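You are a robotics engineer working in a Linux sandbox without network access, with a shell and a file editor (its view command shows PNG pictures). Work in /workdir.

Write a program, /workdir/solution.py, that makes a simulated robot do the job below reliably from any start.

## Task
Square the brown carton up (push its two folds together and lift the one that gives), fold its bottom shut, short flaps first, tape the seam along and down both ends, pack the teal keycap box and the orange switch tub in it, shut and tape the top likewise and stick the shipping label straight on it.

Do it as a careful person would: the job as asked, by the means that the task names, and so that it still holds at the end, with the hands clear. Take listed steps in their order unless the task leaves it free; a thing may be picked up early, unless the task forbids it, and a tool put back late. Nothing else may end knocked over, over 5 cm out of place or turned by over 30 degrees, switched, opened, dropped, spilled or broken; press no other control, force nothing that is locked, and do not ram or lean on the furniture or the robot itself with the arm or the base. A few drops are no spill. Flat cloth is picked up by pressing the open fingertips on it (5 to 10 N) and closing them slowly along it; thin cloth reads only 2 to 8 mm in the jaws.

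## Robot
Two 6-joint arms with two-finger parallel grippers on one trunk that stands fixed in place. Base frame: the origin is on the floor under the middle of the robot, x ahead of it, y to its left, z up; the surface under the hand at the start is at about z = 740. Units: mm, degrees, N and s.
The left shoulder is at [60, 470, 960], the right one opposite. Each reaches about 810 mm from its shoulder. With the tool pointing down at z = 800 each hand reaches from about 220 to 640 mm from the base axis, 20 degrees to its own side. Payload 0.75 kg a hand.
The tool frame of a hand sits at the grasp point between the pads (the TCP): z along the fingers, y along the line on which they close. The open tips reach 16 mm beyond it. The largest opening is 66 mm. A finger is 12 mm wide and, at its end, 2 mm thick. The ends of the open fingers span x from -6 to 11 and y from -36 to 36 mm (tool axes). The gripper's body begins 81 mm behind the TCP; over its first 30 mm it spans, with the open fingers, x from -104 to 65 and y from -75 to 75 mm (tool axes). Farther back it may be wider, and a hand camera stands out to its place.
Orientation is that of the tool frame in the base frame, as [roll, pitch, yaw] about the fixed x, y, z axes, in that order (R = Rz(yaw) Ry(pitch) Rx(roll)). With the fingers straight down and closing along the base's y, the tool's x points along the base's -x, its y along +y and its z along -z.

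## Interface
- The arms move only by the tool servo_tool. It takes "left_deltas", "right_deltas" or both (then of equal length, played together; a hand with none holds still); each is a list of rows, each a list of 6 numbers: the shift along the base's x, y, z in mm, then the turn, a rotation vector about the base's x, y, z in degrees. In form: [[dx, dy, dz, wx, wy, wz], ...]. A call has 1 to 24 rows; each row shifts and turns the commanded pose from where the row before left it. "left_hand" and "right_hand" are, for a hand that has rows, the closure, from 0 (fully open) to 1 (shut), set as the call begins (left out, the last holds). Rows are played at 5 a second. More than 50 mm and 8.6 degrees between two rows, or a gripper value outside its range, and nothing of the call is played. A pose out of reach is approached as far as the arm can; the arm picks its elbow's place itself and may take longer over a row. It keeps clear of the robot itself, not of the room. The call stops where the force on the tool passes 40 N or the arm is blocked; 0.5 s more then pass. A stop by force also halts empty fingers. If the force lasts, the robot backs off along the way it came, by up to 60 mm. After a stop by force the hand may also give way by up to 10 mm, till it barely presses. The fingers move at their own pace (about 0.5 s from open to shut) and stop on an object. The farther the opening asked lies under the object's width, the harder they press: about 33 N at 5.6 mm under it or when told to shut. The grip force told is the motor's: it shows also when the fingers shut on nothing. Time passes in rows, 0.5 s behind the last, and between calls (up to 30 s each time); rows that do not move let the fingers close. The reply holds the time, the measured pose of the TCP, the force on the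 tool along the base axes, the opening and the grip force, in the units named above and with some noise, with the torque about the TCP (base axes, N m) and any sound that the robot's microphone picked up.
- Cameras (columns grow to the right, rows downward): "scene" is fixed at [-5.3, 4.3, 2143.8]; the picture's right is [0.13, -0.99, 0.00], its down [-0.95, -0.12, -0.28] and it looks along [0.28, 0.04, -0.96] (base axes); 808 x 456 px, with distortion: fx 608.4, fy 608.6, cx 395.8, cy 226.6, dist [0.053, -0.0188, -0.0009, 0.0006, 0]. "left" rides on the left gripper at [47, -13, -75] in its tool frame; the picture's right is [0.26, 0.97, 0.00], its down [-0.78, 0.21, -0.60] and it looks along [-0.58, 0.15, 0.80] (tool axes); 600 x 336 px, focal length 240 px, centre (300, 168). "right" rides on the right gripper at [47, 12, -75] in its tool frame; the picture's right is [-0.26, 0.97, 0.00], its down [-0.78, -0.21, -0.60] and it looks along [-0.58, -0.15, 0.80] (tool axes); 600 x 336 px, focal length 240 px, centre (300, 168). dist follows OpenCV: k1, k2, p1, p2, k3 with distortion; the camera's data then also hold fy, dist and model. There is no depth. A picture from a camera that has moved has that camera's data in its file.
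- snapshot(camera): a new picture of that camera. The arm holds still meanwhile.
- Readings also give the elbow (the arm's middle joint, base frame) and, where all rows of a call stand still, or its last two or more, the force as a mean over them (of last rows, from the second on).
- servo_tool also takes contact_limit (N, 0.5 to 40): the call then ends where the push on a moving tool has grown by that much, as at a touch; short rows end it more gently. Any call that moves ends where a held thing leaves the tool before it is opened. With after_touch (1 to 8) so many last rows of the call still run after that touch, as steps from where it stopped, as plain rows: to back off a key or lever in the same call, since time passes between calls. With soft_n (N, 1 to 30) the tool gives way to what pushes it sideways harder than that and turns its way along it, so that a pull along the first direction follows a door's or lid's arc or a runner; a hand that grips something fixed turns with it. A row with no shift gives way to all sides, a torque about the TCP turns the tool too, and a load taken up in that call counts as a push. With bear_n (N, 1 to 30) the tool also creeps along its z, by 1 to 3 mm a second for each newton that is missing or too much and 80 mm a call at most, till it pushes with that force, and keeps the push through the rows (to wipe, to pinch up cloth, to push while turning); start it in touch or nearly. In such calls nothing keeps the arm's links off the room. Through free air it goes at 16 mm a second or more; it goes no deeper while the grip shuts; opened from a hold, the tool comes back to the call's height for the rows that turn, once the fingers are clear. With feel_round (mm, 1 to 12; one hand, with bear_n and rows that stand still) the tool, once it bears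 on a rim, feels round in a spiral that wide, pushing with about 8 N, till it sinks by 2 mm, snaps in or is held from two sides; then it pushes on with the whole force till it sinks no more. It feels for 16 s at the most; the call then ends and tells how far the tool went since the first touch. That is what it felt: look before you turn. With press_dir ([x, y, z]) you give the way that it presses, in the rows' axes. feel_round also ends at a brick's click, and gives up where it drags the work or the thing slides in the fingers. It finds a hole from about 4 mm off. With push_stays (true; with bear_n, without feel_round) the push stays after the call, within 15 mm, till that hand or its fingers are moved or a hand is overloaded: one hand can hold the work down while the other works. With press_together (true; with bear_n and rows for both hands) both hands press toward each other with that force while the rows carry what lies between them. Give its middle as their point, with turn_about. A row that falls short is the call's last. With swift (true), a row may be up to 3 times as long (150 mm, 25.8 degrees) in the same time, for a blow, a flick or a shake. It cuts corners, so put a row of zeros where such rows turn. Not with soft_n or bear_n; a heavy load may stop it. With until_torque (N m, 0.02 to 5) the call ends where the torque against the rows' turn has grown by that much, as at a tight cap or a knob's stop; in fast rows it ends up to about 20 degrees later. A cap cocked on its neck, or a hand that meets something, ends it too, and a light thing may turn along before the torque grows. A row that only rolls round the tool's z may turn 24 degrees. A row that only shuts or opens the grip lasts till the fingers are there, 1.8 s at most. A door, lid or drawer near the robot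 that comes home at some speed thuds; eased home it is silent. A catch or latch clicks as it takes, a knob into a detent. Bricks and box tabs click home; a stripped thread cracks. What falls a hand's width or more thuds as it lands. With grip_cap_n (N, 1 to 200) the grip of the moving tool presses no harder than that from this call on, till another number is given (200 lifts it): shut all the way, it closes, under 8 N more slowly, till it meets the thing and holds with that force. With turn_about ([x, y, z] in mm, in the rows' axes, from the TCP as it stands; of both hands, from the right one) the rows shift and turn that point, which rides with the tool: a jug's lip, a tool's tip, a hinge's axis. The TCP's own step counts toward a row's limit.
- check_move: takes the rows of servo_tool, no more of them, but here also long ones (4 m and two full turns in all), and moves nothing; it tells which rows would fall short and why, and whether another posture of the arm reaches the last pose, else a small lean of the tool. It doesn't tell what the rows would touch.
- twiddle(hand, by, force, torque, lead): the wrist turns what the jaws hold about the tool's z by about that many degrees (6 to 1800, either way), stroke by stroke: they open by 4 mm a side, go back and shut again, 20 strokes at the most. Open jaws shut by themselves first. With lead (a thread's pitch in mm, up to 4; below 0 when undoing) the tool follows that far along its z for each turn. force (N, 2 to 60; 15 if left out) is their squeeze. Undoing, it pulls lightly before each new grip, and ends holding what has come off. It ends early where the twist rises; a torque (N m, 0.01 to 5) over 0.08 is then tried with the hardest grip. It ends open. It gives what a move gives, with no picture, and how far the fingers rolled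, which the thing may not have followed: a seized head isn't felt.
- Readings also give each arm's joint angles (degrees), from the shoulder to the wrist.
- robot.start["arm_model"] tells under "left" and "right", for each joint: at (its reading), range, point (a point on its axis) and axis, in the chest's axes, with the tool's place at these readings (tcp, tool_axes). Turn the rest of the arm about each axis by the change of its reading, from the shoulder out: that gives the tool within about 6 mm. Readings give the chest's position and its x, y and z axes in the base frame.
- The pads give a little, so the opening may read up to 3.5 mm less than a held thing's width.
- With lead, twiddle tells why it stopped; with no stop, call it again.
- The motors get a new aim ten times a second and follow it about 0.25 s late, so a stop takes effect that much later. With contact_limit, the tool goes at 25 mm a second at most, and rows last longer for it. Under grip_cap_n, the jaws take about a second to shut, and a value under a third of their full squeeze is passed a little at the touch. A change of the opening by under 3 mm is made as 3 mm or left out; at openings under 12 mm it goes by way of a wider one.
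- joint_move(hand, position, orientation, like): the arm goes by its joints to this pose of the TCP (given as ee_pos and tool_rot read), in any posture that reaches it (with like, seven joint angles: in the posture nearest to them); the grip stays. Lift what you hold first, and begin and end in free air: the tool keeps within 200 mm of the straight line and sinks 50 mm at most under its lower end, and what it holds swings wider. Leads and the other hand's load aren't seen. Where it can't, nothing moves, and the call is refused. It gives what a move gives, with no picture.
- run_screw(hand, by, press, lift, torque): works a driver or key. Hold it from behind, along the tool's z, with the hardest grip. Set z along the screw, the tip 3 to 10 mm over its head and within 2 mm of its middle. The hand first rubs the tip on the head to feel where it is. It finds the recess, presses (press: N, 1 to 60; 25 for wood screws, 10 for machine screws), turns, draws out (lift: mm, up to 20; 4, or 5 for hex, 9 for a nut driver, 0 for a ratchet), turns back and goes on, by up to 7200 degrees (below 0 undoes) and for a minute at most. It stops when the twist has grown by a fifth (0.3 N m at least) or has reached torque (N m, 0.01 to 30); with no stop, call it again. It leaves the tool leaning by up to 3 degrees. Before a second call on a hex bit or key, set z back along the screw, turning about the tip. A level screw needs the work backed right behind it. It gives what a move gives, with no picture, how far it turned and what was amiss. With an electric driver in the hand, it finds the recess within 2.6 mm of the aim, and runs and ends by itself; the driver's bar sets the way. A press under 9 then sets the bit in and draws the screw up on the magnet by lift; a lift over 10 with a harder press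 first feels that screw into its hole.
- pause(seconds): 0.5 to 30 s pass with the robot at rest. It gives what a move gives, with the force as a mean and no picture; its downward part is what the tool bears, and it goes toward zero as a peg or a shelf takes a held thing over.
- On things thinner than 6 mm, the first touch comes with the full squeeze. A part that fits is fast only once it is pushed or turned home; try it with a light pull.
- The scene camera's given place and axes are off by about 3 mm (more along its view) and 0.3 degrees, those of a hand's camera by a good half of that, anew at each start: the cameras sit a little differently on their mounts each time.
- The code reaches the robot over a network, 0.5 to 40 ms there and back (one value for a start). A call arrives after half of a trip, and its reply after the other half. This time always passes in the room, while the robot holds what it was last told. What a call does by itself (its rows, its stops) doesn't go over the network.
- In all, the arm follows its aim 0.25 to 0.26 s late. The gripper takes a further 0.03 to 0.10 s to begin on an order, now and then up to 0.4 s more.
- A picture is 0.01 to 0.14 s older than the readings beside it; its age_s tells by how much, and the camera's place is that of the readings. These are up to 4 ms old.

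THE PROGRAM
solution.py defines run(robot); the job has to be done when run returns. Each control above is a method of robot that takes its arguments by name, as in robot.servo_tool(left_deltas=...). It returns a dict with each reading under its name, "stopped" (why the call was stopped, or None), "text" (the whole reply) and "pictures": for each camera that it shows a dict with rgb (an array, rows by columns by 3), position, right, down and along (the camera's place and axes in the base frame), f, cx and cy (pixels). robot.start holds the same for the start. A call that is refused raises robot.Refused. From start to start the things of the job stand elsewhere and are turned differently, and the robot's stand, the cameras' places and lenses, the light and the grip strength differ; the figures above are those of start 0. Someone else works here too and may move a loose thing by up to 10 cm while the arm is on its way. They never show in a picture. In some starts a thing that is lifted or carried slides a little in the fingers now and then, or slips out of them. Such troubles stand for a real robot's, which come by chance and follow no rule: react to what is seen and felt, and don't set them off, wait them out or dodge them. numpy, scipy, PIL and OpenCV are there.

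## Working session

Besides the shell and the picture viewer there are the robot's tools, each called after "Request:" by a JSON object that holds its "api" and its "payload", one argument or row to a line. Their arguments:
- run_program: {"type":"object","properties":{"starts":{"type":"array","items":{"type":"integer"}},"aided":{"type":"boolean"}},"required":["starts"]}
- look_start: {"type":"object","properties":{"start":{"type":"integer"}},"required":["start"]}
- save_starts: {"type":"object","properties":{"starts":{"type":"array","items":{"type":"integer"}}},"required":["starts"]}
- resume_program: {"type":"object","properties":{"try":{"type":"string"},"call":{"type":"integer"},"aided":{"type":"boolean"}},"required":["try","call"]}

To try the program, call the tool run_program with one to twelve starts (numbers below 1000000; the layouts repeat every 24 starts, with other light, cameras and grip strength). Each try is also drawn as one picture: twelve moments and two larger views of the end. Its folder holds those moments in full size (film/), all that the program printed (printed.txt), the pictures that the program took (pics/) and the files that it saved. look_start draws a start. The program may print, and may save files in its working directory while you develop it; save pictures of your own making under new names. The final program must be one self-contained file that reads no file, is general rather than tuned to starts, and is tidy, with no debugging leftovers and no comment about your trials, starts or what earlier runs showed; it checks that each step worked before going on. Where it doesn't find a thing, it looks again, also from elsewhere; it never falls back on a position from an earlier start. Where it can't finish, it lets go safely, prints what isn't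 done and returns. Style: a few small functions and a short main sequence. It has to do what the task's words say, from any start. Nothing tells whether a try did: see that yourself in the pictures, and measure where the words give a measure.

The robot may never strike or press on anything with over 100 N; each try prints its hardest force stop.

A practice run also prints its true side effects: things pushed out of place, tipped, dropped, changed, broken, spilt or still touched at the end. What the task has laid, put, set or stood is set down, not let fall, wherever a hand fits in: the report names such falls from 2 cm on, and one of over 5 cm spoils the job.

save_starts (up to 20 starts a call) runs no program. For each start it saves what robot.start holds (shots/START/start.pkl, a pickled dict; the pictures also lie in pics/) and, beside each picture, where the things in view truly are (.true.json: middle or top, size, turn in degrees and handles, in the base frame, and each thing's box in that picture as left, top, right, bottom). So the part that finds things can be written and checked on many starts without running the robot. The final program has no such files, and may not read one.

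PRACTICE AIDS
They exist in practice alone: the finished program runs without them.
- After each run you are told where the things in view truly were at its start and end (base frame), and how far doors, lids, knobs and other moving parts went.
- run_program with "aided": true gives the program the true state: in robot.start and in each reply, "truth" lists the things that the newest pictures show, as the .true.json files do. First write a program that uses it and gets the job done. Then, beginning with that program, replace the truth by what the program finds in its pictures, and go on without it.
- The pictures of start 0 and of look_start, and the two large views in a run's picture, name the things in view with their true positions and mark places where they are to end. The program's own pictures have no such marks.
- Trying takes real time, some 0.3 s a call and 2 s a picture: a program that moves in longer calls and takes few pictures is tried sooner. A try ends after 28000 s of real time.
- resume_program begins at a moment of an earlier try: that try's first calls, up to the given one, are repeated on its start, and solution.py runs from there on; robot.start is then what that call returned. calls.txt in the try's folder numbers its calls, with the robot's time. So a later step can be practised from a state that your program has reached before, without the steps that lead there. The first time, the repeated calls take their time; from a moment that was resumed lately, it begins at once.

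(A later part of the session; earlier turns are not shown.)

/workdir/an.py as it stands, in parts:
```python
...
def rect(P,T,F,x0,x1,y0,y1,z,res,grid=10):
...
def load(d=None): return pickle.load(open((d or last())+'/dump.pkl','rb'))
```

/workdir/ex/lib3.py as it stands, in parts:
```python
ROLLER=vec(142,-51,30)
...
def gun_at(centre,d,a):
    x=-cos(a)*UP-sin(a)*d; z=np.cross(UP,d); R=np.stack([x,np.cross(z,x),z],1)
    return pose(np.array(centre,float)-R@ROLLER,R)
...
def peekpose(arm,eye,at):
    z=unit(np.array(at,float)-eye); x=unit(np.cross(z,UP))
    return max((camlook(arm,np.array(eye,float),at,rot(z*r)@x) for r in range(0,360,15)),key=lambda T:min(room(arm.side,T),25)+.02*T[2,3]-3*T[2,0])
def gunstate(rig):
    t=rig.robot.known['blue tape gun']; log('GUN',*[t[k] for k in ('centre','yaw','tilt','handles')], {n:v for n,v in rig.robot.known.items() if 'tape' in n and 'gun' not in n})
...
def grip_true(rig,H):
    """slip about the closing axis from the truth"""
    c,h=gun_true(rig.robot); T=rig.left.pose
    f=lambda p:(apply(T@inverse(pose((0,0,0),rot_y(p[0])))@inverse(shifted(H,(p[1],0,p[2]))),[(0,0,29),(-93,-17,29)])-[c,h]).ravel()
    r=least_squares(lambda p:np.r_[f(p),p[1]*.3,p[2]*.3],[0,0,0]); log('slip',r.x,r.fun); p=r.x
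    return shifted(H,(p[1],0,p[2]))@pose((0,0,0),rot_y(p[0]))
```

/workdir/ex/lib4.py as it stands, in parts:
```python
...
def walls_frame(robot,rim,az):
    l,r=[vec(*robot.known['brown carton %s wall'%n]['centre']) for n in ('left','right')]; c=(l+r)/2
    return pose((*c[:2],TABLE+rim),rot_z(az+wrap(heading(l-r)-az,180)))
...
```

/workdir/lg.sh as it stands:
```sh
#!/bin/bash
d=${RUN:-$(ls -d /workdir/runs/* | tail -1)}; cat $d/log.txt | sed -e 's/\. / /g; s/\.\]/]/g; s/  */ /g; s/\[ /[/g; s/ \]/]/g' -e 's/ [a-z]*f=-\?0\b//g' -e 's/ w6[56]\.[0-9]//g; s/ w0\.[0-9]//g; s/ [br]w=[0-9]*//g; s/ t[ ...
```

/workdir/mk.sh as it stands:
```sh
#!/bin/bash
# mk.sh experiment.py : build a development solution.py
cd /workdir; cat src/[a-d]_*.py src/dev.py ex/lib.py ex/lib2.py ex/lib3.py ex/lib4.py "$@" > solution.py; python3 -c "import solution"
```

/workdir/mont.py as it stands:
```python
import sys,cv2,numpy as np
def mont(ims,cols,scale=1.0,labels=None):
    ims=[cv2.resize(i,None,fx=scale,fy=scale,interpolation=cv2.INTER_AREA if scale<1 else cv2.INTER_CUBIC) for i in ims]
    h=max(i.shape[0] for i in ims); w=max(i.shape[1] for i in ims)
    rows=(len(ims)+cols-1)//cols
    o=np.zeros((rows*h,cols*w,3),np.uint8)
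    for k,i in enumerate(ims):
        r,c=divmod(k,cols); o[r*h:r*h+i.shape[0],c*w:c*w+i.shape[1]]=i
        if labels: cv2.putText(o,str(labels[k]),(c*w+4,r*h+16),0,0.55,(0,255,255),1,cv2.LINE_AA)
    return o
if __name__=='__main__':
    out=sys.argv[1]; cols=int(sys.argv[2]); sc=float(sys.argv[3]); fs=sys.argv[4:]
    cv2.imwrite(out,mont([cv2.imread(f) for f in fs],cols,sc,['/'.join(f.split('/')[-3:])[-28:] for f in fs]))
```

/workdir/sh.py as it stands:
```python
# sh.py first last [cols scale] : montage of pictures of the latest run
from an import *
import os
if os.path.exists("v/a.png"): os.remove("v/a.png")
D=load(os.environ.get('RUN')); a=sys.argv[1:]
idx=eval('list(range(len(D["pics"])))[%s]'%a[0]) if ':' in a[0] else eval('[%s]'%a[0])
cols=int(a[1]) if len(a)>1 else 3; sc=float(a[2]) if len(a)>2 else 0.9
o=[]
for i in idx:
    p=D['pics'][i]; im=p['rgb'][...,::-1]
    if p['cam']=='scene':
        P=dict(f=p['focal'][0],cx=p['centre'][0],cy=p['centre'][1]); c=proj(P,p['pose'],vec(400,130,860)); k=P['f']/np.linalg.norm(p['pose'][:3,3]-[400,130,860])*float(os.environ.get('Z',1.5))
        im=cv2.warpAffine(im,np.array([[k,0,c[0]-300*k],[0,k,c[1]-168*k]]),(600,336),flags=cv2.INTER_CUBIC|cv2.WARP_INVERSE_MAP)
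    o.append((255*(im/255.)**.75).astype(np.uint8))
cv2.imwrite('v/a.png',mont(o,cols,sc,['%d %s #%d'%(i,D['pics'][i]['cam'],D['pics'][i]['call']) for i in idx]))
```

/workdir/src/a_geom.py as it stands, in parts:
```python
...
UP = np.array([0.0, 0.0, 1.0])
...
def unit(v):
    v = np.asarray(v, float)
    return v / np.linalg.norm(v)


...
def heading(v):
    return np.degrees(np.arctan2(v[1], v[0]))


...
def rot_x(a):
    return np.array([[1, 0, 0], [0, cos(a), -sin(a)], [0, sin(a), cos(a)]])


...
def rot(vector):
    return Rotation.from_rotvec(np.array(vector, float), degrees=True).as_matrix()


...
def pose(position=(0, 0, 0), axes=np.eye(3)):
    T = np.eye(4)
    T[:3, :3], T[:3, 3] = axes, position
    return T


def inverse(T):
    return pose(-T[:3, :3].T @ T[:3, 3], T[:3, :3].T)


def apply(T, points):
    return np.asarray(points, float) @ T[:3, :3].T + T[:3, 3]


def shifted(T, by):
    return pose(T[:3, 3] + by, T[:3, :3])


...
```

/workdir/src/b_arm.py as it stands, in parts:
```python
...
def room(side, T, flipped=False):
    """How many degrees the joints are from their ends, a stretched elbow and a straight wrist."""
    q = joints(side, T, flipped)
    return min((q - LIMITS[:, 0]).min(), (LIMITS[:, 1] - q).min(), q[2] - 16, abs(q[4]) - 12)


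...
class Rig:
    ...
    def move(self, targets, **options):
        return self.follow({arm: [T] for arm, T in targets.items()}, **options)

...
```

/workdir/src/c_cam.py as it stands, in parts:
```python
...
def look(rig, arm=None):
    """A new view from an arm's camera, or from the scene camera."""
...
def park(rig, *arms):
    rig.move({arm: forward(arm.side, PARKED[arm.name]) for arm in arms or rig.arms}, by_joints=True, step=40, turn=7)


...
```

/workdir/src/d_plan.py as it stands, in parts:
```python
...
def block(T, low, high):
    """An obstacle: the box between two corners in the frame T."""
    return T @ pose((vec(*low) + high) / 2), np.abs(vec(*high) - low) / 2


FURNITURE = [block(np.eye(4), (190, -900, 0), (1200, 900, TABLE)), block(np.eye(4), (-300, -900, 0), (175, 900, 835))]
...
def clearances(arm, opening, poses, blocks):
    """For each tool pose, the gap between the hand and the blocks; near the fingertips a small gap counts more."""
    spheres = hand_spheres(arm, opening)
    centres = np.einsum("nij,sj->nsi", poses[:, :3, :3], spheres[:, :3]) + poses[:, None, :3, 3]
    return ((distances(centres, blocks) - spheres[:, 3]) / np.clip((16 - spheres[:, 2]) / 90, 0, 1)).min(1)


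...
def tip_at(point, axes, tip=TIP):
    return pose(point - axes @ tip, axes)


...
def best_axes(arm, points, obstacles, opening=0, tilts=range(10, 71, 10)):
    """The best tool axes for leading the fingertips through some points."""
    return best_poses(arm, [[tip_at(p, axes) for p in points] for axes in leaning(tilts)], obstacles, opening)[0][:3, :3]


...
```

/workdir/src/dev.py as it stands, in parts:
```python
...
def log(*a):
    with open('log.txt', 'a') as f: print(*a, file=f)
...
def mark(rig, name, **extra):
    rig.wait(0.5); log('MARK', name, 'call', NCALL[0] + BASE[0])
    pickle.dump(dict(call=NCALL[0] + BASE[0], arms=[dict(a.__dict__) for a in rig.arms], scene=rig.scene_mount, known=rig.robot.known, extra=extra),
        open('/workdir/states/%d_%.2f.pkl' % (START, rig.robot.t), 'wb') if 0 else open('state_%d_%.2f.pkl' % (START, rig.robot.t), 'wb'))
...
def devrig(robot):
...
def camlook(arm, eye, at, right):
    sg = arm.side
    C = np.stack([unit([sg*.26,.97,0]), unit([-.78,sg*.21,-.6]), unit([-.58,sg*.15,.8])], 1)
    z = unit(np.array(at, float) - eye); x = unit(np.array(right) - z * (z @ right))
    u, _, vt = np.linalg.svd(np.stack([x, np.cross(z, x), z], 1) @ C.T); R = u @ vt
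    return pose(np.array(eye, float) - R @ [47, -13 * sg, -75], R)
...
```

View /workdir/v/a.png

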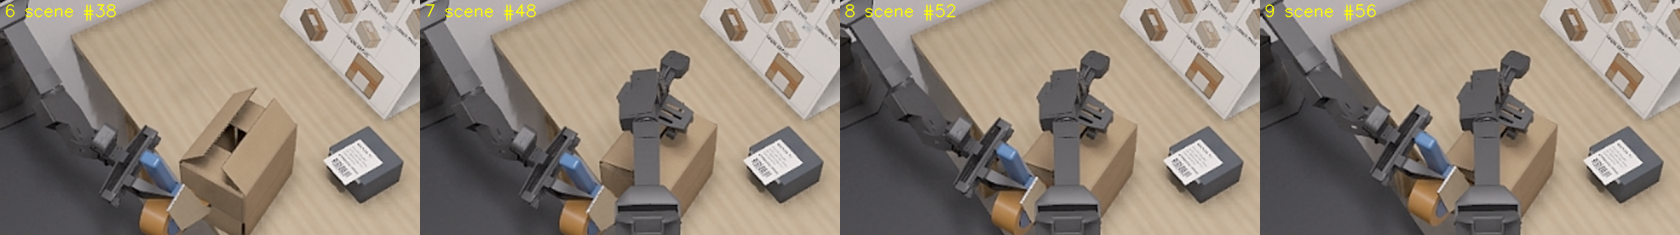

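```bash
cd /workdir; cat > ex/e11.py <<'EOF'
def main(robot):
    rig=devrig(robot); L,R=rig.arms; look(rig)
    P,H=X['P'],X['H']
    rig.move({R:(P,-20*UP)},step=6)
    S=walls_frame(robot,170,35); d=S[:3,0]
    G=lambda x,z,a=-15,fx=0,fz=0:(gun_at(apply(S,(x,0,z)),d,a)@H,fx*d+fz*UP)
    def go(*g,step=6):
        for k in g:
            rig.move({L:G(*k)},step=step); T=inverse(S)@L.pose@inverse(H); log('  want',k,'roller',apply(T,ROLLER).round(),'a',round(heading((-T[2,0],-T[0,0]))))
    go((-125,-45),(-115,-45,-15,4),(-115,-20,-15,4,4),(-115,0,-15,4,4),(-112,12,-20,3,3),(-103,16,-22,4,0),(-85,12,-22,4,-6)); look(rig); gunstate(rig)
    mark(rig,'on top',S=S,P=P,H=H)
    rig.move({R:shifted(P,60*UP)},step=12); rig.move({R:shifted(P,60*UP-170*S[:3,1])})
    rig.move({R:peekpose(R,apply(S,(40,-210,110)),apply(S,(0,0,0)))},by_joints=True); look(rig,R)
    go((-40,12,-15,4,-10),(20,12,0,4,-10),(80,12,0,4,-10),step=10); look(rig,R); look(rig); gunstate(rig)
    mark(rig,'far',S=S,P=P,H=H)
EOF
./mk.sh ex/e11.py
```

```text
(no output)
```

Request:
{"api": "resume_program", "payload": {
  "try": "039_start9",
  "call": 204,
  "aided": true
}}

```text
start 9: the program ran to its end; ended at 367 s after 22 calls; force stops 0; side effects: parcel gun is still touched; picture: runs/040_start9/film.png
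truly, at the start (base frame, mm): teal keycap box middle [364.0, -174.0, 756.0], turned 49.0 degrees; brown carton inside top [472.0, 248.0, 818.0], turned -95.0 degrees; orange switch tub middle [513.0, -202.0, 771.0], turned -179.0 degrees; shipping label middle [604.0, -105.0, 815.0], turned -90.0 degrees; brown carton right bottom flap middle [417.0, 72.0, 744.0], turned to -0.0 degrees (shut 90.0, open 0.0); brown carton back bottom flap middle [415.0, 103.0, 751.0], turned to 0.0 degrees (shut 90.0, open 0.0); brown carton front bottom flap middle [428.0, 252.0, 742.0], turned to 0.0 degrees (shut 90.0, open 0.0); brown carton left bottom flap middle [434.0, 282.0, 748.0], turned to 0.0 degrees (shut 90.0, open 0.0); brown carton back wall middle [499.0, 96.0, 751.0], turned to 178.0 degrees (shut 90.0, open 0.0); label feeder middle [637.0, -105.0, 777.0], turned -90.0 degrees; brown carton left wall middle [514.0, 275.0, 748.0], turned to 2.0 degrees (shut 90.0, open 0.0); brown carton back top flap middle [583.0, 89.0, 751.0], turned to 0.0 degrees (shut 90.0, open 0.0); brown carton front top flap middle [595.0, 238.0, 742.0], turned to 0.0 degrees (shut 90.0, open 0.0); brown carton left top flap middle [593.0, 269.0, 748.0], turned to 0.0 degrees (shut 90.0, open 0.0)
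truly, at the end (base frame, mm): brown carton middle [363.0, 80.0, 861.0], turned -155.0 degrees; teal keycap box middle [447.0, -341.0, 756.0], turned 0.0 degrees; brown carton inside top [396.0, 11.0, 901.0], turned -155.0 degrees; orange switch tub middle [500.0, -419.0, 771.0], turned -179.0 degrees; shipping label middle [604.0, -105.0, 815.0], turned -90.0 degrees; blue tape gun middle [433.0, 36.0, 1063.0], turned 52.0 degrees; brown carton back bottom flap middle [407.0, -27.0, 908.0], turned to 88.2 degrees (shut 90.0, open 0.0); brown carton back wall middle [423.0, -61.0, 861.0], turned to 92.6 degrees (shut 90.0, open 0.0); brown carton left bottom flap middle [454.0, 41.0, 903.0], turned to 89.6 degrees (shut 90.0, open 0.0); brown carton right bottom flap middle [331.0, -21.0, 903.0], turned to 89.7 degrees (shut 90.0, open 0.0); brown carton front bottom flap middle [379.0, 46.0, 908.0], turned to 88.1 degrees (shut 90.0, open 0.0); brown carton left wall middle [489.0, 55.0, 861.0], turned to 87.4 degrees (shut 90.0, open 0.0); brown carton back top flap middle [422.0, -60.0, 778.0], turned to 1.5 degrees (shut 90.0, open 0.0); brown carton right wall middle [296.0, -36.0, 862.0], turned to 87.4 degrees (shut 90.0, open 0.0); brown carton left top flap middle [489.0, 55.0, 781.0], turned to 0.0 degrees (shut 90.0, open 0.0); label feeder middle [637.0, -105.0, 777.0], turned -90.0 degrees
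truly, parts that move: brown carton right bottom flap turns from 90 (shut) to 0 (open) degrees: -0 at the start, -0 to 91.6 on the way, 89.7 at the end; brown carton back bottom flap turns from 90 (shut) to 0 (open) degrees: 0 at the start, -1.3 to 88.8 on the way, 88.2 at the end; brown carton front bottom flap turns from 90 (shut) to 0 (open) degrees: 0 at the start, -1.2 to 90.3 on the way, 88.1 at the end; brown carton left bottom flap turns from 90 (shut) to 0 (open) degrees: 0 at the start, 0 to 90.4 on the way, 89.6 at the end; brown carton back wall turns from 90 (shut) to 0 (open) degrees: 178 at the start, 92.5 to 178 on the way, 92.6 at the end; brown carton left wall turns from 90 (shut) to 0 (open) degrees: 2 at the start, 2 to 87.4 on the way, 87.4 at the end; brown carton back top flap turns from 90 (shut) to 0 (open) degrees: 0 at the start, 0 to 1.7 on the way, 1.5 at the end; brown carton front top flap turns from 90 (shut) to 0 (open) degrees: 0 at the start, -0.2 to 0.6 on the way, 0.1 at the end
```

```bash
cd /workdir; W=170 ./lg.sh | grep -v snap; Z=1.5 python3 sh.py -4: 2 1
```

```text
#2 n2 r p[406 21 928] e[-3 2 2 0 0 0] F[-2 -5 9] w54.9 | C[362 81 861] y-155 t90 fbf=86 bbf=87 lbf=89 rbf=89 lw=87 btf=1 
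#3 n5 l p[214 -89 1023] e[-1 2 -4 0 0 0] F[-2 1 -11] w21.9 | C[363 81 861] y-155 t90 fbf=86 bbf=87 lbf=89 rbf=89 lw=87 btf=1 
 want (-125, -45) roller [-124 3 -49] a -15
#4 n2 l p[215 -87 1026] e[-9 0 -1 0 -1 -1] F[-5 -11 -7] w21.9 | ['heard: rip'] C[363 81 861] y-155 t90 fbf=86 bbf=87 lbf=89 rbf=89 lw=87 btf=1 
 want (-115, -45, -15, 4) roller [-121 3 -45] a -16
#5 n5 l p[219 -86 1057] e[-5 1 5 0 -1 -1] F[-5 -2 -10] w22.2 | ['heard: rip'] C[363 80 861] y-155 t90 fbf=87 bbf=88 lbf=89 rbf=89 lw=87 btf=1 
 want (-115, -20, -15, 4, 4) roller [-116 1 -14] a -16
#6 n4 l p[224 -85 1079] e[0 2 7 0 -2 0] F[-5 -1 -9] w22.4 | ['heard: rip'] C[363 80 861] y-155 t90 fbf=87 bbf=88 lbf=89 rbf=89 lw=87 btf=1 
 want (-115, 0, -15, 4, 4) roller [-109 -1 9] a -17
#7 n2 l p[226 -84 1083] e[11 7 7 0 -3 1] F[0 4 -6] w22.0 | C[363 80 861] y-155 t90 fbf=87 bbf=88 lbf=89 rbf=89 lw=87 btf=1 
 want (-112, 12, -20, 3, 3) roller [-92 2 22] a -22
#8 n1 l p[234 -82 1085] e[17 8 7 0 -2 2] F[1 0 -5] w22.0 | C[363 80 861] y-155 t90 fbf=87 bbf=88 lbf=89 rbf=89 lw=87 btf=1 
 want (-103, 16, -22, 4, 0) roller [-79 0 27] a -24
#9 n3 l p[242 -76 1077] e[8 6 3 -1 0 1] F[0 -7 1] w21.9 | ['heard: rip'] C[363 80 861] y-155 t90 fbf=87 bbf=88 lbf=89 rbf=89 lw=87 btf=1 
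 want (-85, 12, -22, 4, -6) roller [-75 1 15] a -22
GUN [236.0, -63.0, 1037.0] 27.0 90 [[220.0, -72.0, 1130.0]] {}
#11 n0 C[363 80 861] y-155 t90 fbf=87 bbf=88 lbf=89 rbf=89 lw=87 btf=1 
MARK on top call 215
#12 n6 r p[406 20 989] e[-3 1 3 0 0 1] F[-8 -14 -5] w55.9 | C[363 80 861] y-155 t90 fbf=87 bbf=88 lbf=89 rbf=89 lw=87 btf=1 
#13 n7 r p[483 -137 988] e[1 -2 2 0 0 0] F[10 8 1] w55.9 | C[363 80 861] y-155 t90 bbf=88 lbf=89 rbf=89 fbf=87 lw=87 btf=1 
#15 n2 r p[474 -98 978] e[-1 1 4 1 0 0] F[-9 -6 -2] w55.9 | C[363 80 861] y-155 t90 bbf=88 lbf=89 rbf=89 fbf=87 lw=87 btf=1 
#17 n7 l p[304 -45 1085] e[12 9 1 0 0 2] F[0 -5 3] w21.9 | ['heard: rip'] C[363 80 861] y-155 t90 bbf=88 lbf=89 rbf=89 fbf=88 lw=87 btf=1 
 want (-40, 12, -15, 4, -10) roller [-25 4 13] a -15
#18 n11 l p[396 2 1100] e[10 11 1 0 -1 1] F[-5 5 3] w21.9 | ['heard: rip, rip'] C[363 80 861] y-155 t90 bbf=88 lbf=89 rbf=89 fbf=88 lw=87 btf=1 
 want (20, 12, 0, 4, -10) roller [37 6 14] a -1
#19 n6 l p[451 29 1100] e[11 13 1 0 -1 1] F[-5 4 3] w21.9 | ['heard: rip'] C[363 80 861] y-155 t90 bbf=88 lbf=89 rbf=89 fbf=88 lw=87 btf=1 
 want (80, 12, 0, 4, -10) roller [99 7 14] a -1
GUN [433.0, 36.0, 1063.0] 50.0 89 [[446.0, 41.0, 1157.0]] {}
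#22 n0 C[363 80 861] y-155 t90 bbf=88 lbf=89 rbf=89 fbf=88 lw=87 btf=1 
MARK far call 226
```

View /workdir/v/a.png

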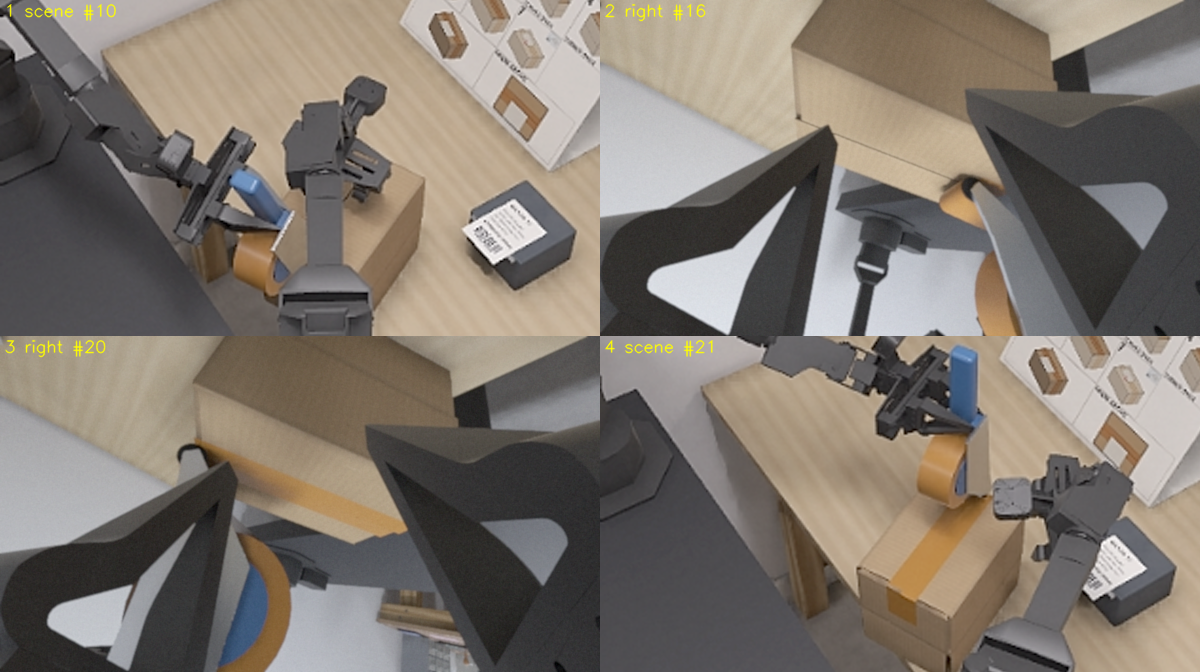

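```bash
cd /workdir; cat >> ex/lib4.py <<'EOF'
def pin(rig,S,p,obstacles,push=10):
    R=rig.right; body=block(S,(-105,-75,-170),(105,75,0)); p=apply(S,p)
    A=best_axes(R,[p,p+40*UP],[[body]+obstacles,obstacles],tilts=(20,30,40,45))
    rig.move({R:tip_at(p+40*UP,A)},by_joints=True,grips={R:0}); rig.move({R:(tip_at(p,A),-push*UP)},step=10)
def gun_go(rig,S,H,g,step=6):
    L=rig.left; d=S[:3,0]
    for k in g:
        x,z,a,fx,fz=(list(k)+[0,0])[:5]
        rig.move({L:(gun_at(apply(S,(x,0,z)),d,a)@H,fx*d+fz*UP)},step=step); T=inverse(S)@L.pose@inverse(H); log('  want',k,'roller',apply(T,ROLLER).round(),'a',round(heading((-T[2,0],-T[0,0]))),'blade',apply(T,(131,-26,30)).round())
EOF
cat > ex/e12.py <<'EOF'
def main(robot):
    rig=devrig(robot); L,R=rig.arms; look(rig)
    S,H=X['S'],X['H']
    pin(rig,S,(-50,-45,0),[block(S,(-20,-32,0),(300,300,300))])
    mark(rig,'pinned',S=S,H=H)
    gun_go(rig,S,H,[(100,12,10,1,-6),(113,8,20,0,-3),(117,0,25,-2,-1),(117,-20,30,-3,-1),(117,-42,30,-3,-1)]); look(rig)
    gun_go(rig,S,H,[(117,-42,a,-3,0) for a in (36,42,48,54)]); look(rig)
    mark(rig,'down',S=S,H=H)
    gun_go(rig,S,H,[(135,-42,54),(150,-20,50),(150,40,30)]); look(rig)
    park(rig,R); look(rig)
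EOF
./mk.sh ex/e12.py
```

```text
(no output)
```

Request:
{"api": "resume_program", "payload": {
  "try": "040_start9",
  "call": 226,
  "aided": true
}}

```text
start 9: the program ran to its end; ended at 403 s after 23 calls; force stops 0; side effects: parcel gun is still touched; picture: runs/041_start9/film.png
truly, at the start (base frame, mm): teal keycap box middle [364.0, -174.0, 756.0], turned 49.0 degrees; brown carton inside top [472.0, 248.0, 818.0], turned -95.0 degrees; orange switch tub middle [513.0, -202.0, 771.0], turned -179.0 degrees; shipping label middle [604.0, -105.0, 815.0], turned -90.0 degrees; brown carton right bottom flap middle [417.0, 72.0, 744.0], turned to -0.0 degrees (shut 90.0, open 0.0); brown carton back bottom flap middle [415.0, 103.0, 751.0], turned to 0.0 degrees (shut 90.0, open 0.0); brown carton front bottom flap middle [428.0, 252.0, 742.0], turned to 0.0 degrees (shut 90.0, open 0.0); brown carton left bottom flap middle [434.0, 282.0, 748.0], turned to 0.0 degrees (shut 90.0, open 0.0); brown carton back wall middle [499.0, 96.0, 751.0], turned to 178.0 degrees (shut 90.0, open 0.0); label feeder middle [637.0, -105.0, 777.0], turned -90.0 degrees; brown carton left wall middle [514.0, 275.0, 748.0], turned to 2.0 degrees (shut 90.0, open 0.0); brown carton back top flap middle [583.0, 89.0, 751.0], turned to 0.0 degrees (shut 90.0, open 0.0); brown carton front top flap middle [595.0, 238.0, 742.0], turned to 0.0 degrees (shut 90.0, open 0.0); brown carton left top flap middle [593.0, 269.0, 748.0], turned to 0.0 degrees (shut 90.0, open 0.0)
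truly, at the end (base frame, mm): brown carton middle [354.0, 90.0, 861.0], turned -153.0 degrees; teal keycap box middle [447.0, -341.0, 756.0], turned 0.0 degrees; brown carton inside top [389.0, 22.0, 901.0], turned -153.0 degrees; orange switch tub middle [500.0, -419.0, 771.0], turned -179.0 degrees; shipping label middle [604.0, -105.0, 815.0], turned -90.0 degrees; blue tape gun middle [552.0, 87.0, 1090.0], turned -159.0 degrees; sticker roll middle [416.0, -500.0, 752.0], turned 90.0 degrees; brown carton back bottom flap middle [400.0, -16.0, 908.0], turned to 88.2 degrees (shut 90.0, open 0.0); brown carton front bottom flap middle [371.0, 56.0, 908.0], turned to 88.1 degrees (shut 90.0, open 0.0); brown carton back wall middle [417.0, -50.0, 861.0], turned to 92.6 degrees (shut 90.0, open 0.0); brown carton right bottom flap middle [325.0, -12.0, 903.0], turned to 89.7 degrees (shut 90.0, open 0.0); label feeder middle [637.0, -105.0, 777.0], turned -90.0 degrees; brown carton back top flap middle [417.0, -49.0, 778.0], turned to 1.1 degrees (shut 90.0, open 0.0); brown carton right wall middle [290.0, -28.0, 861.0], turned to 87.4 degrees (shut 90.0, open 0.0); carton leaflet middle [875.0, 195.0, 873.0], turned -90.0 degrees; teal t-shirt middle [600.0, -755.0, 742.0], its own corners (two of the hem, then the upper outer ends) [[331.0, -586.0, 742.0], [350.0, -950.0, 743.0], [741.0, -1022.0, 743.0], [712.0, -474.0, 743.0]], the middle of its top edge [824.0, -743.0, 742.0], 100% lying open
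truly, parts that move: brown carton right bottom flap turns from 90 (shut) to 0 (open) degrees: -0 at the start, -0 to 89.7 on the way, 89.7 at the end; brown carton back bottom flap turns from 90 (shut) to 0 (open) degrees: 0 at the start, 0 to 88.2 on the way, 88.2 at the end; brown carton front bottom flap turns from 90 (shut) to 0 (open) degrees: 0 at the start, 0 to 88.2 on the way, 88.1 at the end; brown carton left bottom flap turns from 90 (shut) to 0 (open) degrees: 0 at the start, 0 to 89.7 on the way, 89.7 at the end; brown carton back wall turns from 90 (shut) to 0 (open) degrees: 178 at the start, 92.5 to 178 on the way, 92.6 at the end; brown carton left wall turns from 90 (shut) to 0 (open) degrees: 2 at the start, 2 to 2 on the way, 2 at the end; brown carton back top flap turns from 90 (shut) to 0 (open) degrees: 0 at the start, -0.5 to 3 on the way, 1.1 at the end; brown carton front top flap turns from 90 (shut) to 0 (open) degrees: 0 at the start, 0 to 0 on the way, 0 at the end
```

```bash
cd /workdir; W=130 ./lg.sh | grep -v snap; Z=1.5 python3 sh.py -4: 2 1
```

```text
plan right 19 gap 23 [48 25 84 16 57 11] [0.0, 0.34, -0.94]
#3 n1 r p[368 -57 965] e[-1 -1 0 0 0 0] F[7 8 1] | C[363 81 862] y-155 t90 bbf=88 rbf=89 fbf=88 lbf=89 btf=1 
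#4 n5 r p[366 -56 925] e[-3 0 0 0 0 0] F[2 1 11] | C[362 82 861] y-155 t90 rbf=89 bbf=88 fbf=88 lbf=89 
#5 n0 C[362 82 861] y-155 t90 rbf=89 bbf=88 fbf=88 lbf=89 
MARK pinned call 231
#6 n9 l p[492 47 1100] e[6 9 -2 1 -1 1] F[-6 5 -1] w21.9 | C[362 83 861] y-155 t90 rbf=89 bbf=88 fbf=88 lbf=89 
 want (100, 12, 10, 1, -6) roller [112 7 10] a 9 blade [89 7 25]
#7 n8 l p[526 60 1096] e[-1 3 0 0 0 0] F[-8 6 -1] w21.9 | C[362 83 861] y-155 t90 rbf=89 bbf=88 fbf=88 lbf=89 
 want (113, 8, 20, 0, -3) roller [114 3 8] a 20 blade [94 3 26]
#8 n4 l p[543 68 1091] e[-1 2 6 -1 0 0] F[-7 7 1] w21.9 | C[362 83 861] y-155 t90 rbf=89 bbf=88 fbf=88 lbf=89 
 want (117, 0, 25, -2, -1) roller [114 1 6] a 26 blade [97 1 27]
#9 n5 l p[560 78 1083] e[3 6 22 -3 1 1] F[-4 8 9] w21.9 | C[363 82 861] y-155 t90 rbf=89 bbf=88 fbf=88 lbf=89 
 want (117, -20, 30, -3, -1) roller [115 -4 4] a 32 blade [100 -3 27]
#10 n4 l p[563 82 1081] e[5 10 43 -6 1 1] F[4 4 20] w21.9 | C[364 79 861] y-155 t90 rbf=89 bbf=88 fbf=88 lbf=89 btf=2 
 want (117, -42, 30, -3, -1) roller [116 -9 4] a 34 blade [101 -7 27]
#12 n4 l p[578 87 1072] e[5 7 41 -5 1 1] F[-2 6 16] w21.9 | C[364 79 861] y-155 t90 rbf=89 bbf=88 fbf=88 lbf=89 btf=3 
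 want (117, -42, 36, -3, 0) roller [116 -10 3] a 39 blade [103 -8 27]
#13 n4 l p[596 97 1053] e[7 9 31 -4 1 1] F[-2 5 11] w21.9 | ['heard: rip'] C[362 80 861] y-154 t90 rbf=89 bbf=88 fbf=88 lbf=89 btf
 want (117, -42, 42, -3, 0) roller [119 -6 -6] a 45 blade [109 -5 19]
#14 n4 l p[610 102 1041] e[7 8 29 -4 1 1] F[-2 4 10] w21.9 | C[362 81 861] y-154 t90 rbf=89 bbf=88 fbf=88 lbf=89 
 want (117, -42, 48, -3, 0) roller [119 -6 -7] a 51 blade [112 -5 19]
#15 n4 l p[623 109 1025] e[8 9 26 -4 2 1] F[-3 6 10] w21.9 | C[362 81 861] y-154 t90 rbf=89 bbf=88 fbf=88 lbf=89 
 want (117, -42, 54, -3, 0) roller [120 -5 -10] a 57 blade [116 -4 17]
#17 n0 C[362 81 861] y-154 t90 rbf=89 bbf=88 fbf=88 lbf=89 
MARK down call 243
#18 n4 l p[631 108 995] e[-1 0 -4 0 1 0] F[-12 4 -2] w21.9 | C[362 81 861] y-154 t90 rbf=89 bbf=88 fbf=88 lbf=89 
 want (135, -42, 54) roller [133 2 -44] a 55 blade [127 2 -18]
#19 n5 l p[636 110 1025] e[-1 0 -5 0 1 0] F[-1 -1 -11] w21.9 | C[362 81 861] y-154 t90 rbf=89 bbf=88 fbf=88 lbf=89 
 want (150, -20, 50) roller [149 2 -24] a 50 blade [141 1 2]
#20 n18 l p[587 88 1115] e[0 1 -6 1 1 0] F[13 -6 -4] w21.9 | C[362 81 861] y-154 t90 rbf=89 bbf=88 fbf=88 lbf=89 
 want (150, 40, 30) roller [150 3 35] a 30 blade [134 3 57]
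#22 n18 r p[278 -570 1003] e[1 1 -3 0 0 0] F[6 -2 1] | C[354 90 861] y-153 t90 lbf=89 bbf=88 fbf=88 rbf=89 btf=1 
```

View /workdir/v/a.png

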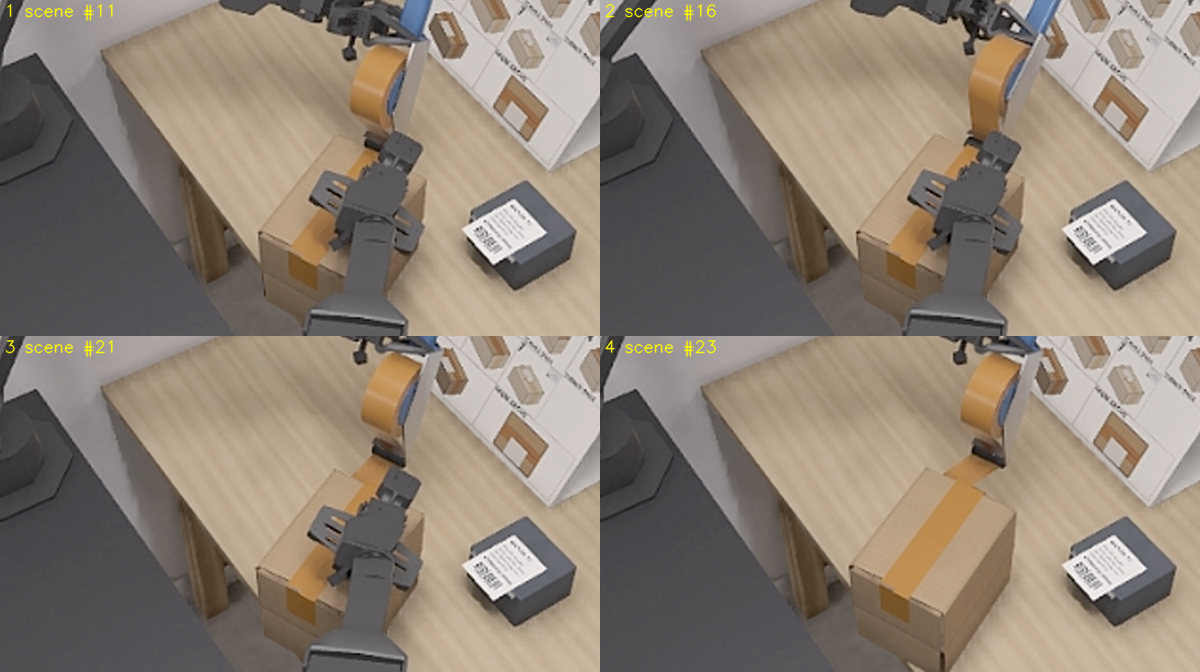

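```bash
cd /workdir; cat >> ex/lib4.py <<'EOF'
def spy(rig,arm,eye,at):
    z=unit(np.array(at,float)-eye); x=unit(np.cross(z,UP)); c=[]
    for r in range(0,360,15):
        right=rot(z*r)@x; T=camlook(arm,np.array(eye,float),eye+rot(right*-17)@z,right)
        c.append((min(room(arm.side,T),20,clearances(arm,66,T[None],FURNITURE)[0])+.02*T[2,3],T))
    return max(c,key=lambda k:k[0])[1]
EOF
cat > ex/e13.py <<'EOF'
def main(robot):
    rig=devrig(robot); L,R=rig.arms; look(rig)
    S,H=X['S'],X['H']
    rig.move({R:shifted(R.pose,50*UP)}); rig.move({R:shifted(R.pose,-150*S[:3,1])},grips={R:66})
    rig.move({R:spy(rig,R,apply(S,(115,-190,15)),apply(S,(115,0,10)))},by_joints=True); look(rig,R); gunstate(rig)
    gun_go(rig,S,H,[(135,-10,54)]); look(rig,R)
    gun_go(rig,S,H,[(150,20,0)]); look(rig,R); gunstate(rig); grip_true(rig,H)
    rig.move({R:spy(rig,R,apply(S,(150,-150,35)),apply(S,(140,0,35)))}); look(rig,R)
EOF
./mk.sh ex/e13.py
```

```text
(no output)
```

Request:
{"api": "resume_program", "payload": {
  "try": "041_start9",
  "call": 243,
  "aided": true
}}

```text
start 9: the program ran to its end; ended at 414 s after 13 calls; force stops 0; side effects: parcel gun is still touched; picture: runs/042_start9/film.png
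truly, at the start (base frame, mm): teal keycap box middle [364.0, -174.0, 756.0], turned 49.0 degrees; brown carton inside top [472.0, 248.0, 818.0], turned -95.0 degrees; orange switch tub middle [513.0, -202.0, 771.0], turned -179.0 degrees; shipping label middle [604.0, -105.0, 815.0], turned -90.0 degrees; brown carton right bottom flap middle [417.0, 72.0, 744.0], turned to -0.0 degrees (shut 90.0, open 0.0); brown carton back bottom flap middle [415.0, 103.0, 751.0], turned to 0.0 degrees (shut 90.0, open 0.0); brown carton front bottom flap middle [428.0, 252.0, 742.0], turned to 0.0 degrees (shut 90.0, open 0.0); brown carton left bottom flap middle [434.0, 282.0, 748.0], turned to 0.0 degrees (shut 90.0, open 0.0); brown carton back wall middle [499.0, 96.0, 751.0], turned to 178.0 degrees (shut 90.0, open 0.0); label feeder middle [637.0, -105.0, 777.0], turned -90.0 degrees; brown carton left wall middle [514.0, 275.0, 748.0], turned to 2.0 degrees (shut 90.0, open 0.0); brown carton back top flap middle [583.0, 89.0, 751.0], turned to 0.0 degrees (shut 90.0, open 0.0); brown carton front top flap middle [595.0, 238.0, 742.0], turned to 0.0 degrees (shut 90.0, open 0.0); brown carton left top flap middle [593.0, 269.0, 748.0], turned to 0.0 degrees (shut 90.0, open 0.0)
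truly, at the end (base frame, mm): brown carton middle [360.0, 82.0, 861.0], turned -154.0 degrees; teal keycap box middle [447.0, -341.0, 756.0], turned 0.0 degrees; brown carton inside top [393.0, 13.0, 901.0], turned -154.0 degrees; orange switch tub middle [500.0, -419.0, 771.0], turned -179.0 degrees; shipping label middle [604.0, -105.0, 815.0], turned -90.0 degrees; blue tape gun middle [482.0, 55.0, 1065.0], turned 125.0 degrees; brown carton left bottom flap middle [451.0, 43.0, 903.0], turned to 89.6 degrees (shut 90.0, open 0.0); brown carton left wall middle [487.0, 57.0, 861.0], turned to 87.4 degrees (shut 90.0, open 0.0); brown carton back bottom flap middle [404.0, -25.0, 908.0], turned to 88.1 degrees (shut 90.0, open 0.0); brown carton back wall middle [420.0, -59.0, 861.0], turned to 92.6 degrees (shut 90.0, open 0.0); brown carton front bottom flap middle [376.0, 48.0, 908.0], turned to 88.1 degrees (shut 90.0, open 0.0); brown carton left top flap middle [487.0, 57.0, 782.0], turned to 0.0 degrees (shut 90.0, open 0.0); brown carton right bottom flap middle [329.0, -20.0, 903.0], turned to 89.6 degrees (shut 90.0, open 0.0); brown carton back top flap middle [421.0, -59.0, 778.0], turned to -0.5 degrees (shut 90.0, open 0.0); label feeder middle [637.0, -105.0, 777.0], turned -90.0 degrees; brown carton right wall middle [294.0, -35.0, 861.0], turned to 87.4 degrees (shut 90.0, open 0.0)
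truly, parts that move: brown carton right bottom flap turns from 90 (shut) to 0 (open) degrees: -0 at the start, -0 to 89.7 on the way, 89.6 at the end; brown carton back bottom flap turns from 90 (shut) to 0 (open) degrees: 0 at the start, 0 to 88.2 on the way, 88.1 at the end; brown carton front bottom flap turns from 90 (shut) to 0 (open) degrees: 0 at the start, 0 to 88.2 on the way, 88.1 at the end; brown carton left bottom flap turns from 90 (shut) to 0 (open) degrees: 0 at the start, 0 to 89.7 on the way, 89.6 at the end; brown carton back wall turns from 90 (shut) to 0 (open) degrees: 178 at the start, 92.6 to 178 on the way, 92.6 at the end; brown carton left wall turns from 90 (shut) to 0 (open) degrees: 2 at the start, 2 to 87.5 on the way, 87.4 at the end; brown carton back top flap turns from 90 (shut) to 0 (open) degrees: 0 at the start, -0.5 to 3 on the way, -0.5 at the end; brown carton front top flap turns from 90 (shut) to 0 (open) degrees: 0 at the start, 0 to 0 on the way, 0 at the end
```

```bash
cd /workdir; W=130 ./lg.sh | grep -v snap; cat > t_v.py <<'EOF'
from an import *
D=load(); import pickle
S=pickle.load(open(sorted(glob.glob('runs/041*/state*'))[-1],'rb'))['extra']['S']
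F=S@pose((0,-26,0),rot_x(90)); o=[]
for p in D['pics'][1:]:
    P=dict(f=p['focal'][0],cx=p['centre'][0],cy=p['centre'][1],rgb=p['rgb'])
    o.append(rect(P,p['pose'],F,60,200,-40,100,0,0.35,10))
cv2.imwrite('v/a.png',mont(o,4,1,list(range(len(o)))))
EOF
python3 t_v.py
```

```text
#2 n3 r p[365 -57 976] e[-1 -1 0 0 0 0] F[1 0 -4] | I[395 12 901] y-154 bbf=88 rbf=89 fbf=88 lbf=89 lw=87 
#3 n6 r p[427 -195 975] e[-2 -2 -1 0 0 0] F[8 5 1] | I[395 12 901] y-154 bbf=88 rbf=89 lw=87 lbf=89 fbf=88 
#5 n18 r p[523 -41 932] e[0 0 4 1 -1 0] F[-8 -4 2] | I[395 12 901] y-154 lbf=89 bbf=88 lw=87 fbf=88 rbf=89 
GUN [584.0, 104.0, 1018.0] -155.0 91 [[664.0, 141.0, 1054.0]] {}
#7 n7 l p[631 109 1033] e[-1 2 2 1 0 0] F[-8 3 -6] w21.9 | lbf=89 bbf=88 lw=87 fbf=88 rbf=89 
 want (135, -10, 54) roller [135 3 -8] a 54 blade [129 3 18]
#10 n4 l p[502 47 1102] e[-1 0 -5 0 0 0] F[10 -7 -6] w21.9 | lbf=89 bbf=88 lw=87 fbf=88 rbf=89 
 want (150, 20, 0) roller [148 2 15] a 0 blade [123 2 26]
GUN [482.0, 55.0, 1065.0] 125.0 87 [[501.0, 58.0, 1158.0]] {}
slip [-2.9 -2.3 0] [-2.2 -1.1 0.2 -3.3 -1.5 0 -0.7 0]
#12 n3 r p[531 7 954] e[-2 2 3 1 0 0] F[-14 -6 2] | lbf=89 lw=87 bbf=88 fbf=88 rbf=89 
```

View /workdir/v/a.png

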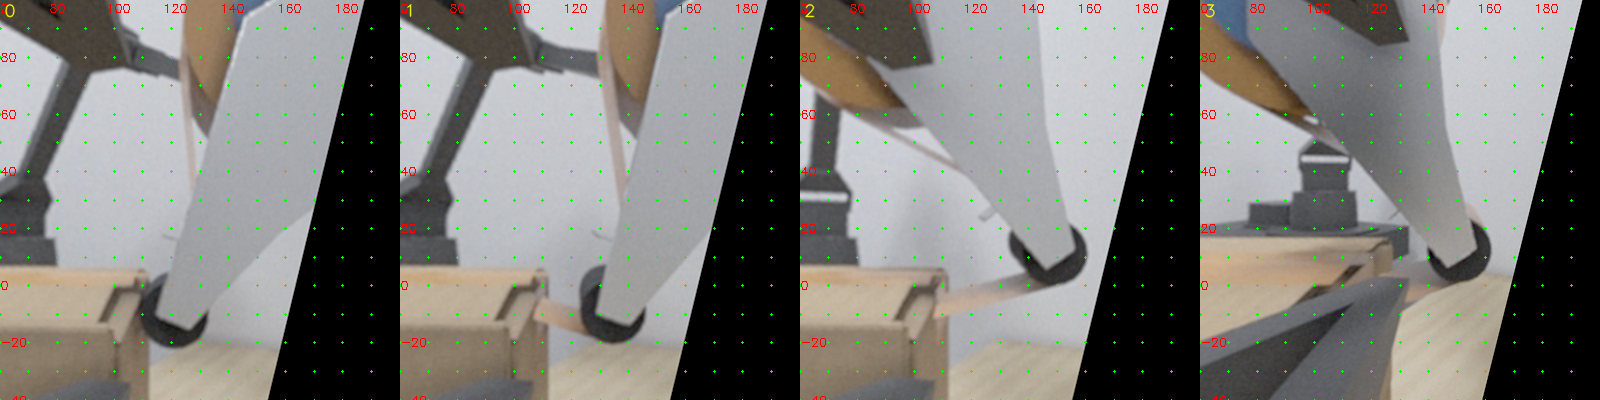

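```bash
cd /workdir; cat > ex/e12.py <<'EOF'
def main(robot):
    rig=devrig(robot); L,R=rig.arms; look(rig)
    S,H=X['S'],X['H']
    gun_go(rig,S,H,[(100,12,15,0,-6),(118,13,35,0,0),(130,0,55,0,0),(130,-42,60,0,0),(120,-42,60,-3,0)])
    mark(rig,'down',S=S,H=H)
    gun_go(rig,S,H,[(120,-18,60,-3,0),(120,-45,60,-3,0)])
    gun_go(rig,S,H,[(120,-45,a,-3,0) for a in (50,42,35,28,20)]); look(rig)
    gun_go(rig,S,H,[(150,-45,30),(160,40,20)]); look(rig)
    rig.move({R:shifted(R.pose,50*UP)}); rig.move({R:shifted(R.pose,-150*S[:3,1])},grips={R:66})
    rig.move({R:spy(rig,R,apply(S,(190,-170,35)),apply(S,(115,0,-10)))},by_joints=True); look(rig,R); look(rig); gunstate(rig)
    mark(rig,'cut',S=S,H=H)
EOF
./mk.sh ex/e12.py
```

```text
(no output)
```

Request:
{"api": "resume_program", "payload": {
  "try": "041_start9",
  "call": 231,
  "aided": true
}}

```text
start 9: the program ran to its end; ended at 410 s after 20 calls; force stops 0; side effects: parcel gun is still touched; picture: runs/043_start9/film.png
truly, at the start (base frame, mm): teal keycap box middle [364.0, -174.0, 756.0], turned 49.0 degrees; brown carton inside top [472.0, 248.0, 818.0], turned -95.0 degrees; orange switch tub middle [513.0, -202.0, 771.0], turned -179.0 degrees; shipping label middle [604.0, -105.0, 815.0], turned -90.0 degrees; brown carton right bottom flap middle [417.0, 72.0, 744.0], turned to -0.0 degrees (shut 90.0, open 0.0); brown carton back bottom flap middle [415.0, 103.0, 751.0], turned to 0.0 degrees (shut 90.0, open 0.0); brown carton front bottom flap middle [428.0, 252.0, 742.0], turned to 0.0 degrees (shut 90.0, open 0.0); brown carton left bottom flap middle [434.0, 282.0, 748.0], turned to 0.0 degrees (shut 90.0, open 0.0); brown carton back wall middle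 [499.0, 96.0, 751.0], turned to 178.0 degrees (shut 90.0, open 0.0); label feeder middle [637.0, -105.0, 777.0], turned -90.0 degrees; brown carton left wall middle [514.0, 275.0, 748.0], turned to 2.0 degrees (shut 90.0, open 0.0); brown carton back top flap middle [583.0, 89.0, 751.0], turned to 0.0 degrees (shut 90.0, open 0.0); brown carton front top flap middle [595.0, 238.0, 742.0], turned to 0.0 degrees (shut 90.0, open 0.0); brown carton left top flap middle [593.0, 269.0, 748.0], turned to 0.0 degrees (shut 90.0, open 0.0)
truly, at the end (base frame, mm): teal keycap box middle [447.0, -341.0, 756.0], turned 0.0 degrees; brown carton inside top [392.0, 14.0, 901.0], turned -153.0 degrees; orange switch tub middle [500.0, -419.0, 771.0], turned -179.0 degrees; shipping label middle [604.0, -105.0, 815.0], turned -90.0 degrees; blue tape gun middle [539.0, 79.0, 1094.0], turned -151.0 degrees; brown carton back wall middle [421.0, -58.0, 861.0], turned to 92.6 degrees (shut 90.0, open 0.0); brown carton back bottom flap middle [404.0, -24.0, 908.0], turned to 88.3 degrees (shut 90.0, open 0.0); brown carton right bottom flap middle [329.0, -20.0, 903.0], turned to 89.7 degrees (shut 90.0, open 0.0); brown carton right wall middle [294.0, -36.0, 861.0], turned to 87.4 degrees (shut 90.0, open 0.0); brown carton back top flap middle [421.0, -58.0, 778.0], turned to 0.1 degrees (shut 90.0, open 0.0); brown carton front bottom flap middle [375.0, 48.0, 908.0], turned to 88.0 degrees (shut 90.0, open 0.0); brown carton right top flap middle [294.0, -36.0, 782.0], turned to -0.0 degrees (shut 90.0, open 0.0); label feeder middle [637.0, -105.0, 777.0], turned -90.0 degrees; sticker roll middle [416.0, -500.0, 752.0], turned 90.0 degrees; carton leaflet middle [875.0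, 195.0, 873.0], turned -90.0 degrees
truly, parts that move: brown carton right bottom flap turns from 90 (shut) to 0 (open) degrees: -0 at the start, -0 to 89.7 on the way, 89.7 at the end; brown carton back bottom flap turns from 90 (shut) to 0 (open) degrees: 0 at the start, 0 to 88.3 on the way, 88.3 at the end; brown carton front bottom flap turns from 90 (shut) to 0 (open) degrees: 0 at the start, 0 to 88.1 on the way, 88 at the end; brown carton left bottom flap turns from 90 (shut) to 0 (open) degrees: 0 at the start, 0 to 89.6 on the way, 89.6 at the end; brown carton back wall turns from 90 (shut) to 0 (open) degrees: 178 at the start, 92.6 to 178 on the way, 92.6 at the end; brown carton left wall turns from 90 (shut) to 0 (open) degrees: 2 at the start, 2 to 87.4 on the way, 87.4 at the end; brown carton back top flap turns from 90 (shut) to 0 (open) degrees: 0 at the start, -0.5 to 1.5 on the way, 0.1 at the end; brown carton front top flap turns from 90 (shut) to 0 (open) degrees: 0 at the start, 0 to 0 on the way, 0 at the end
```

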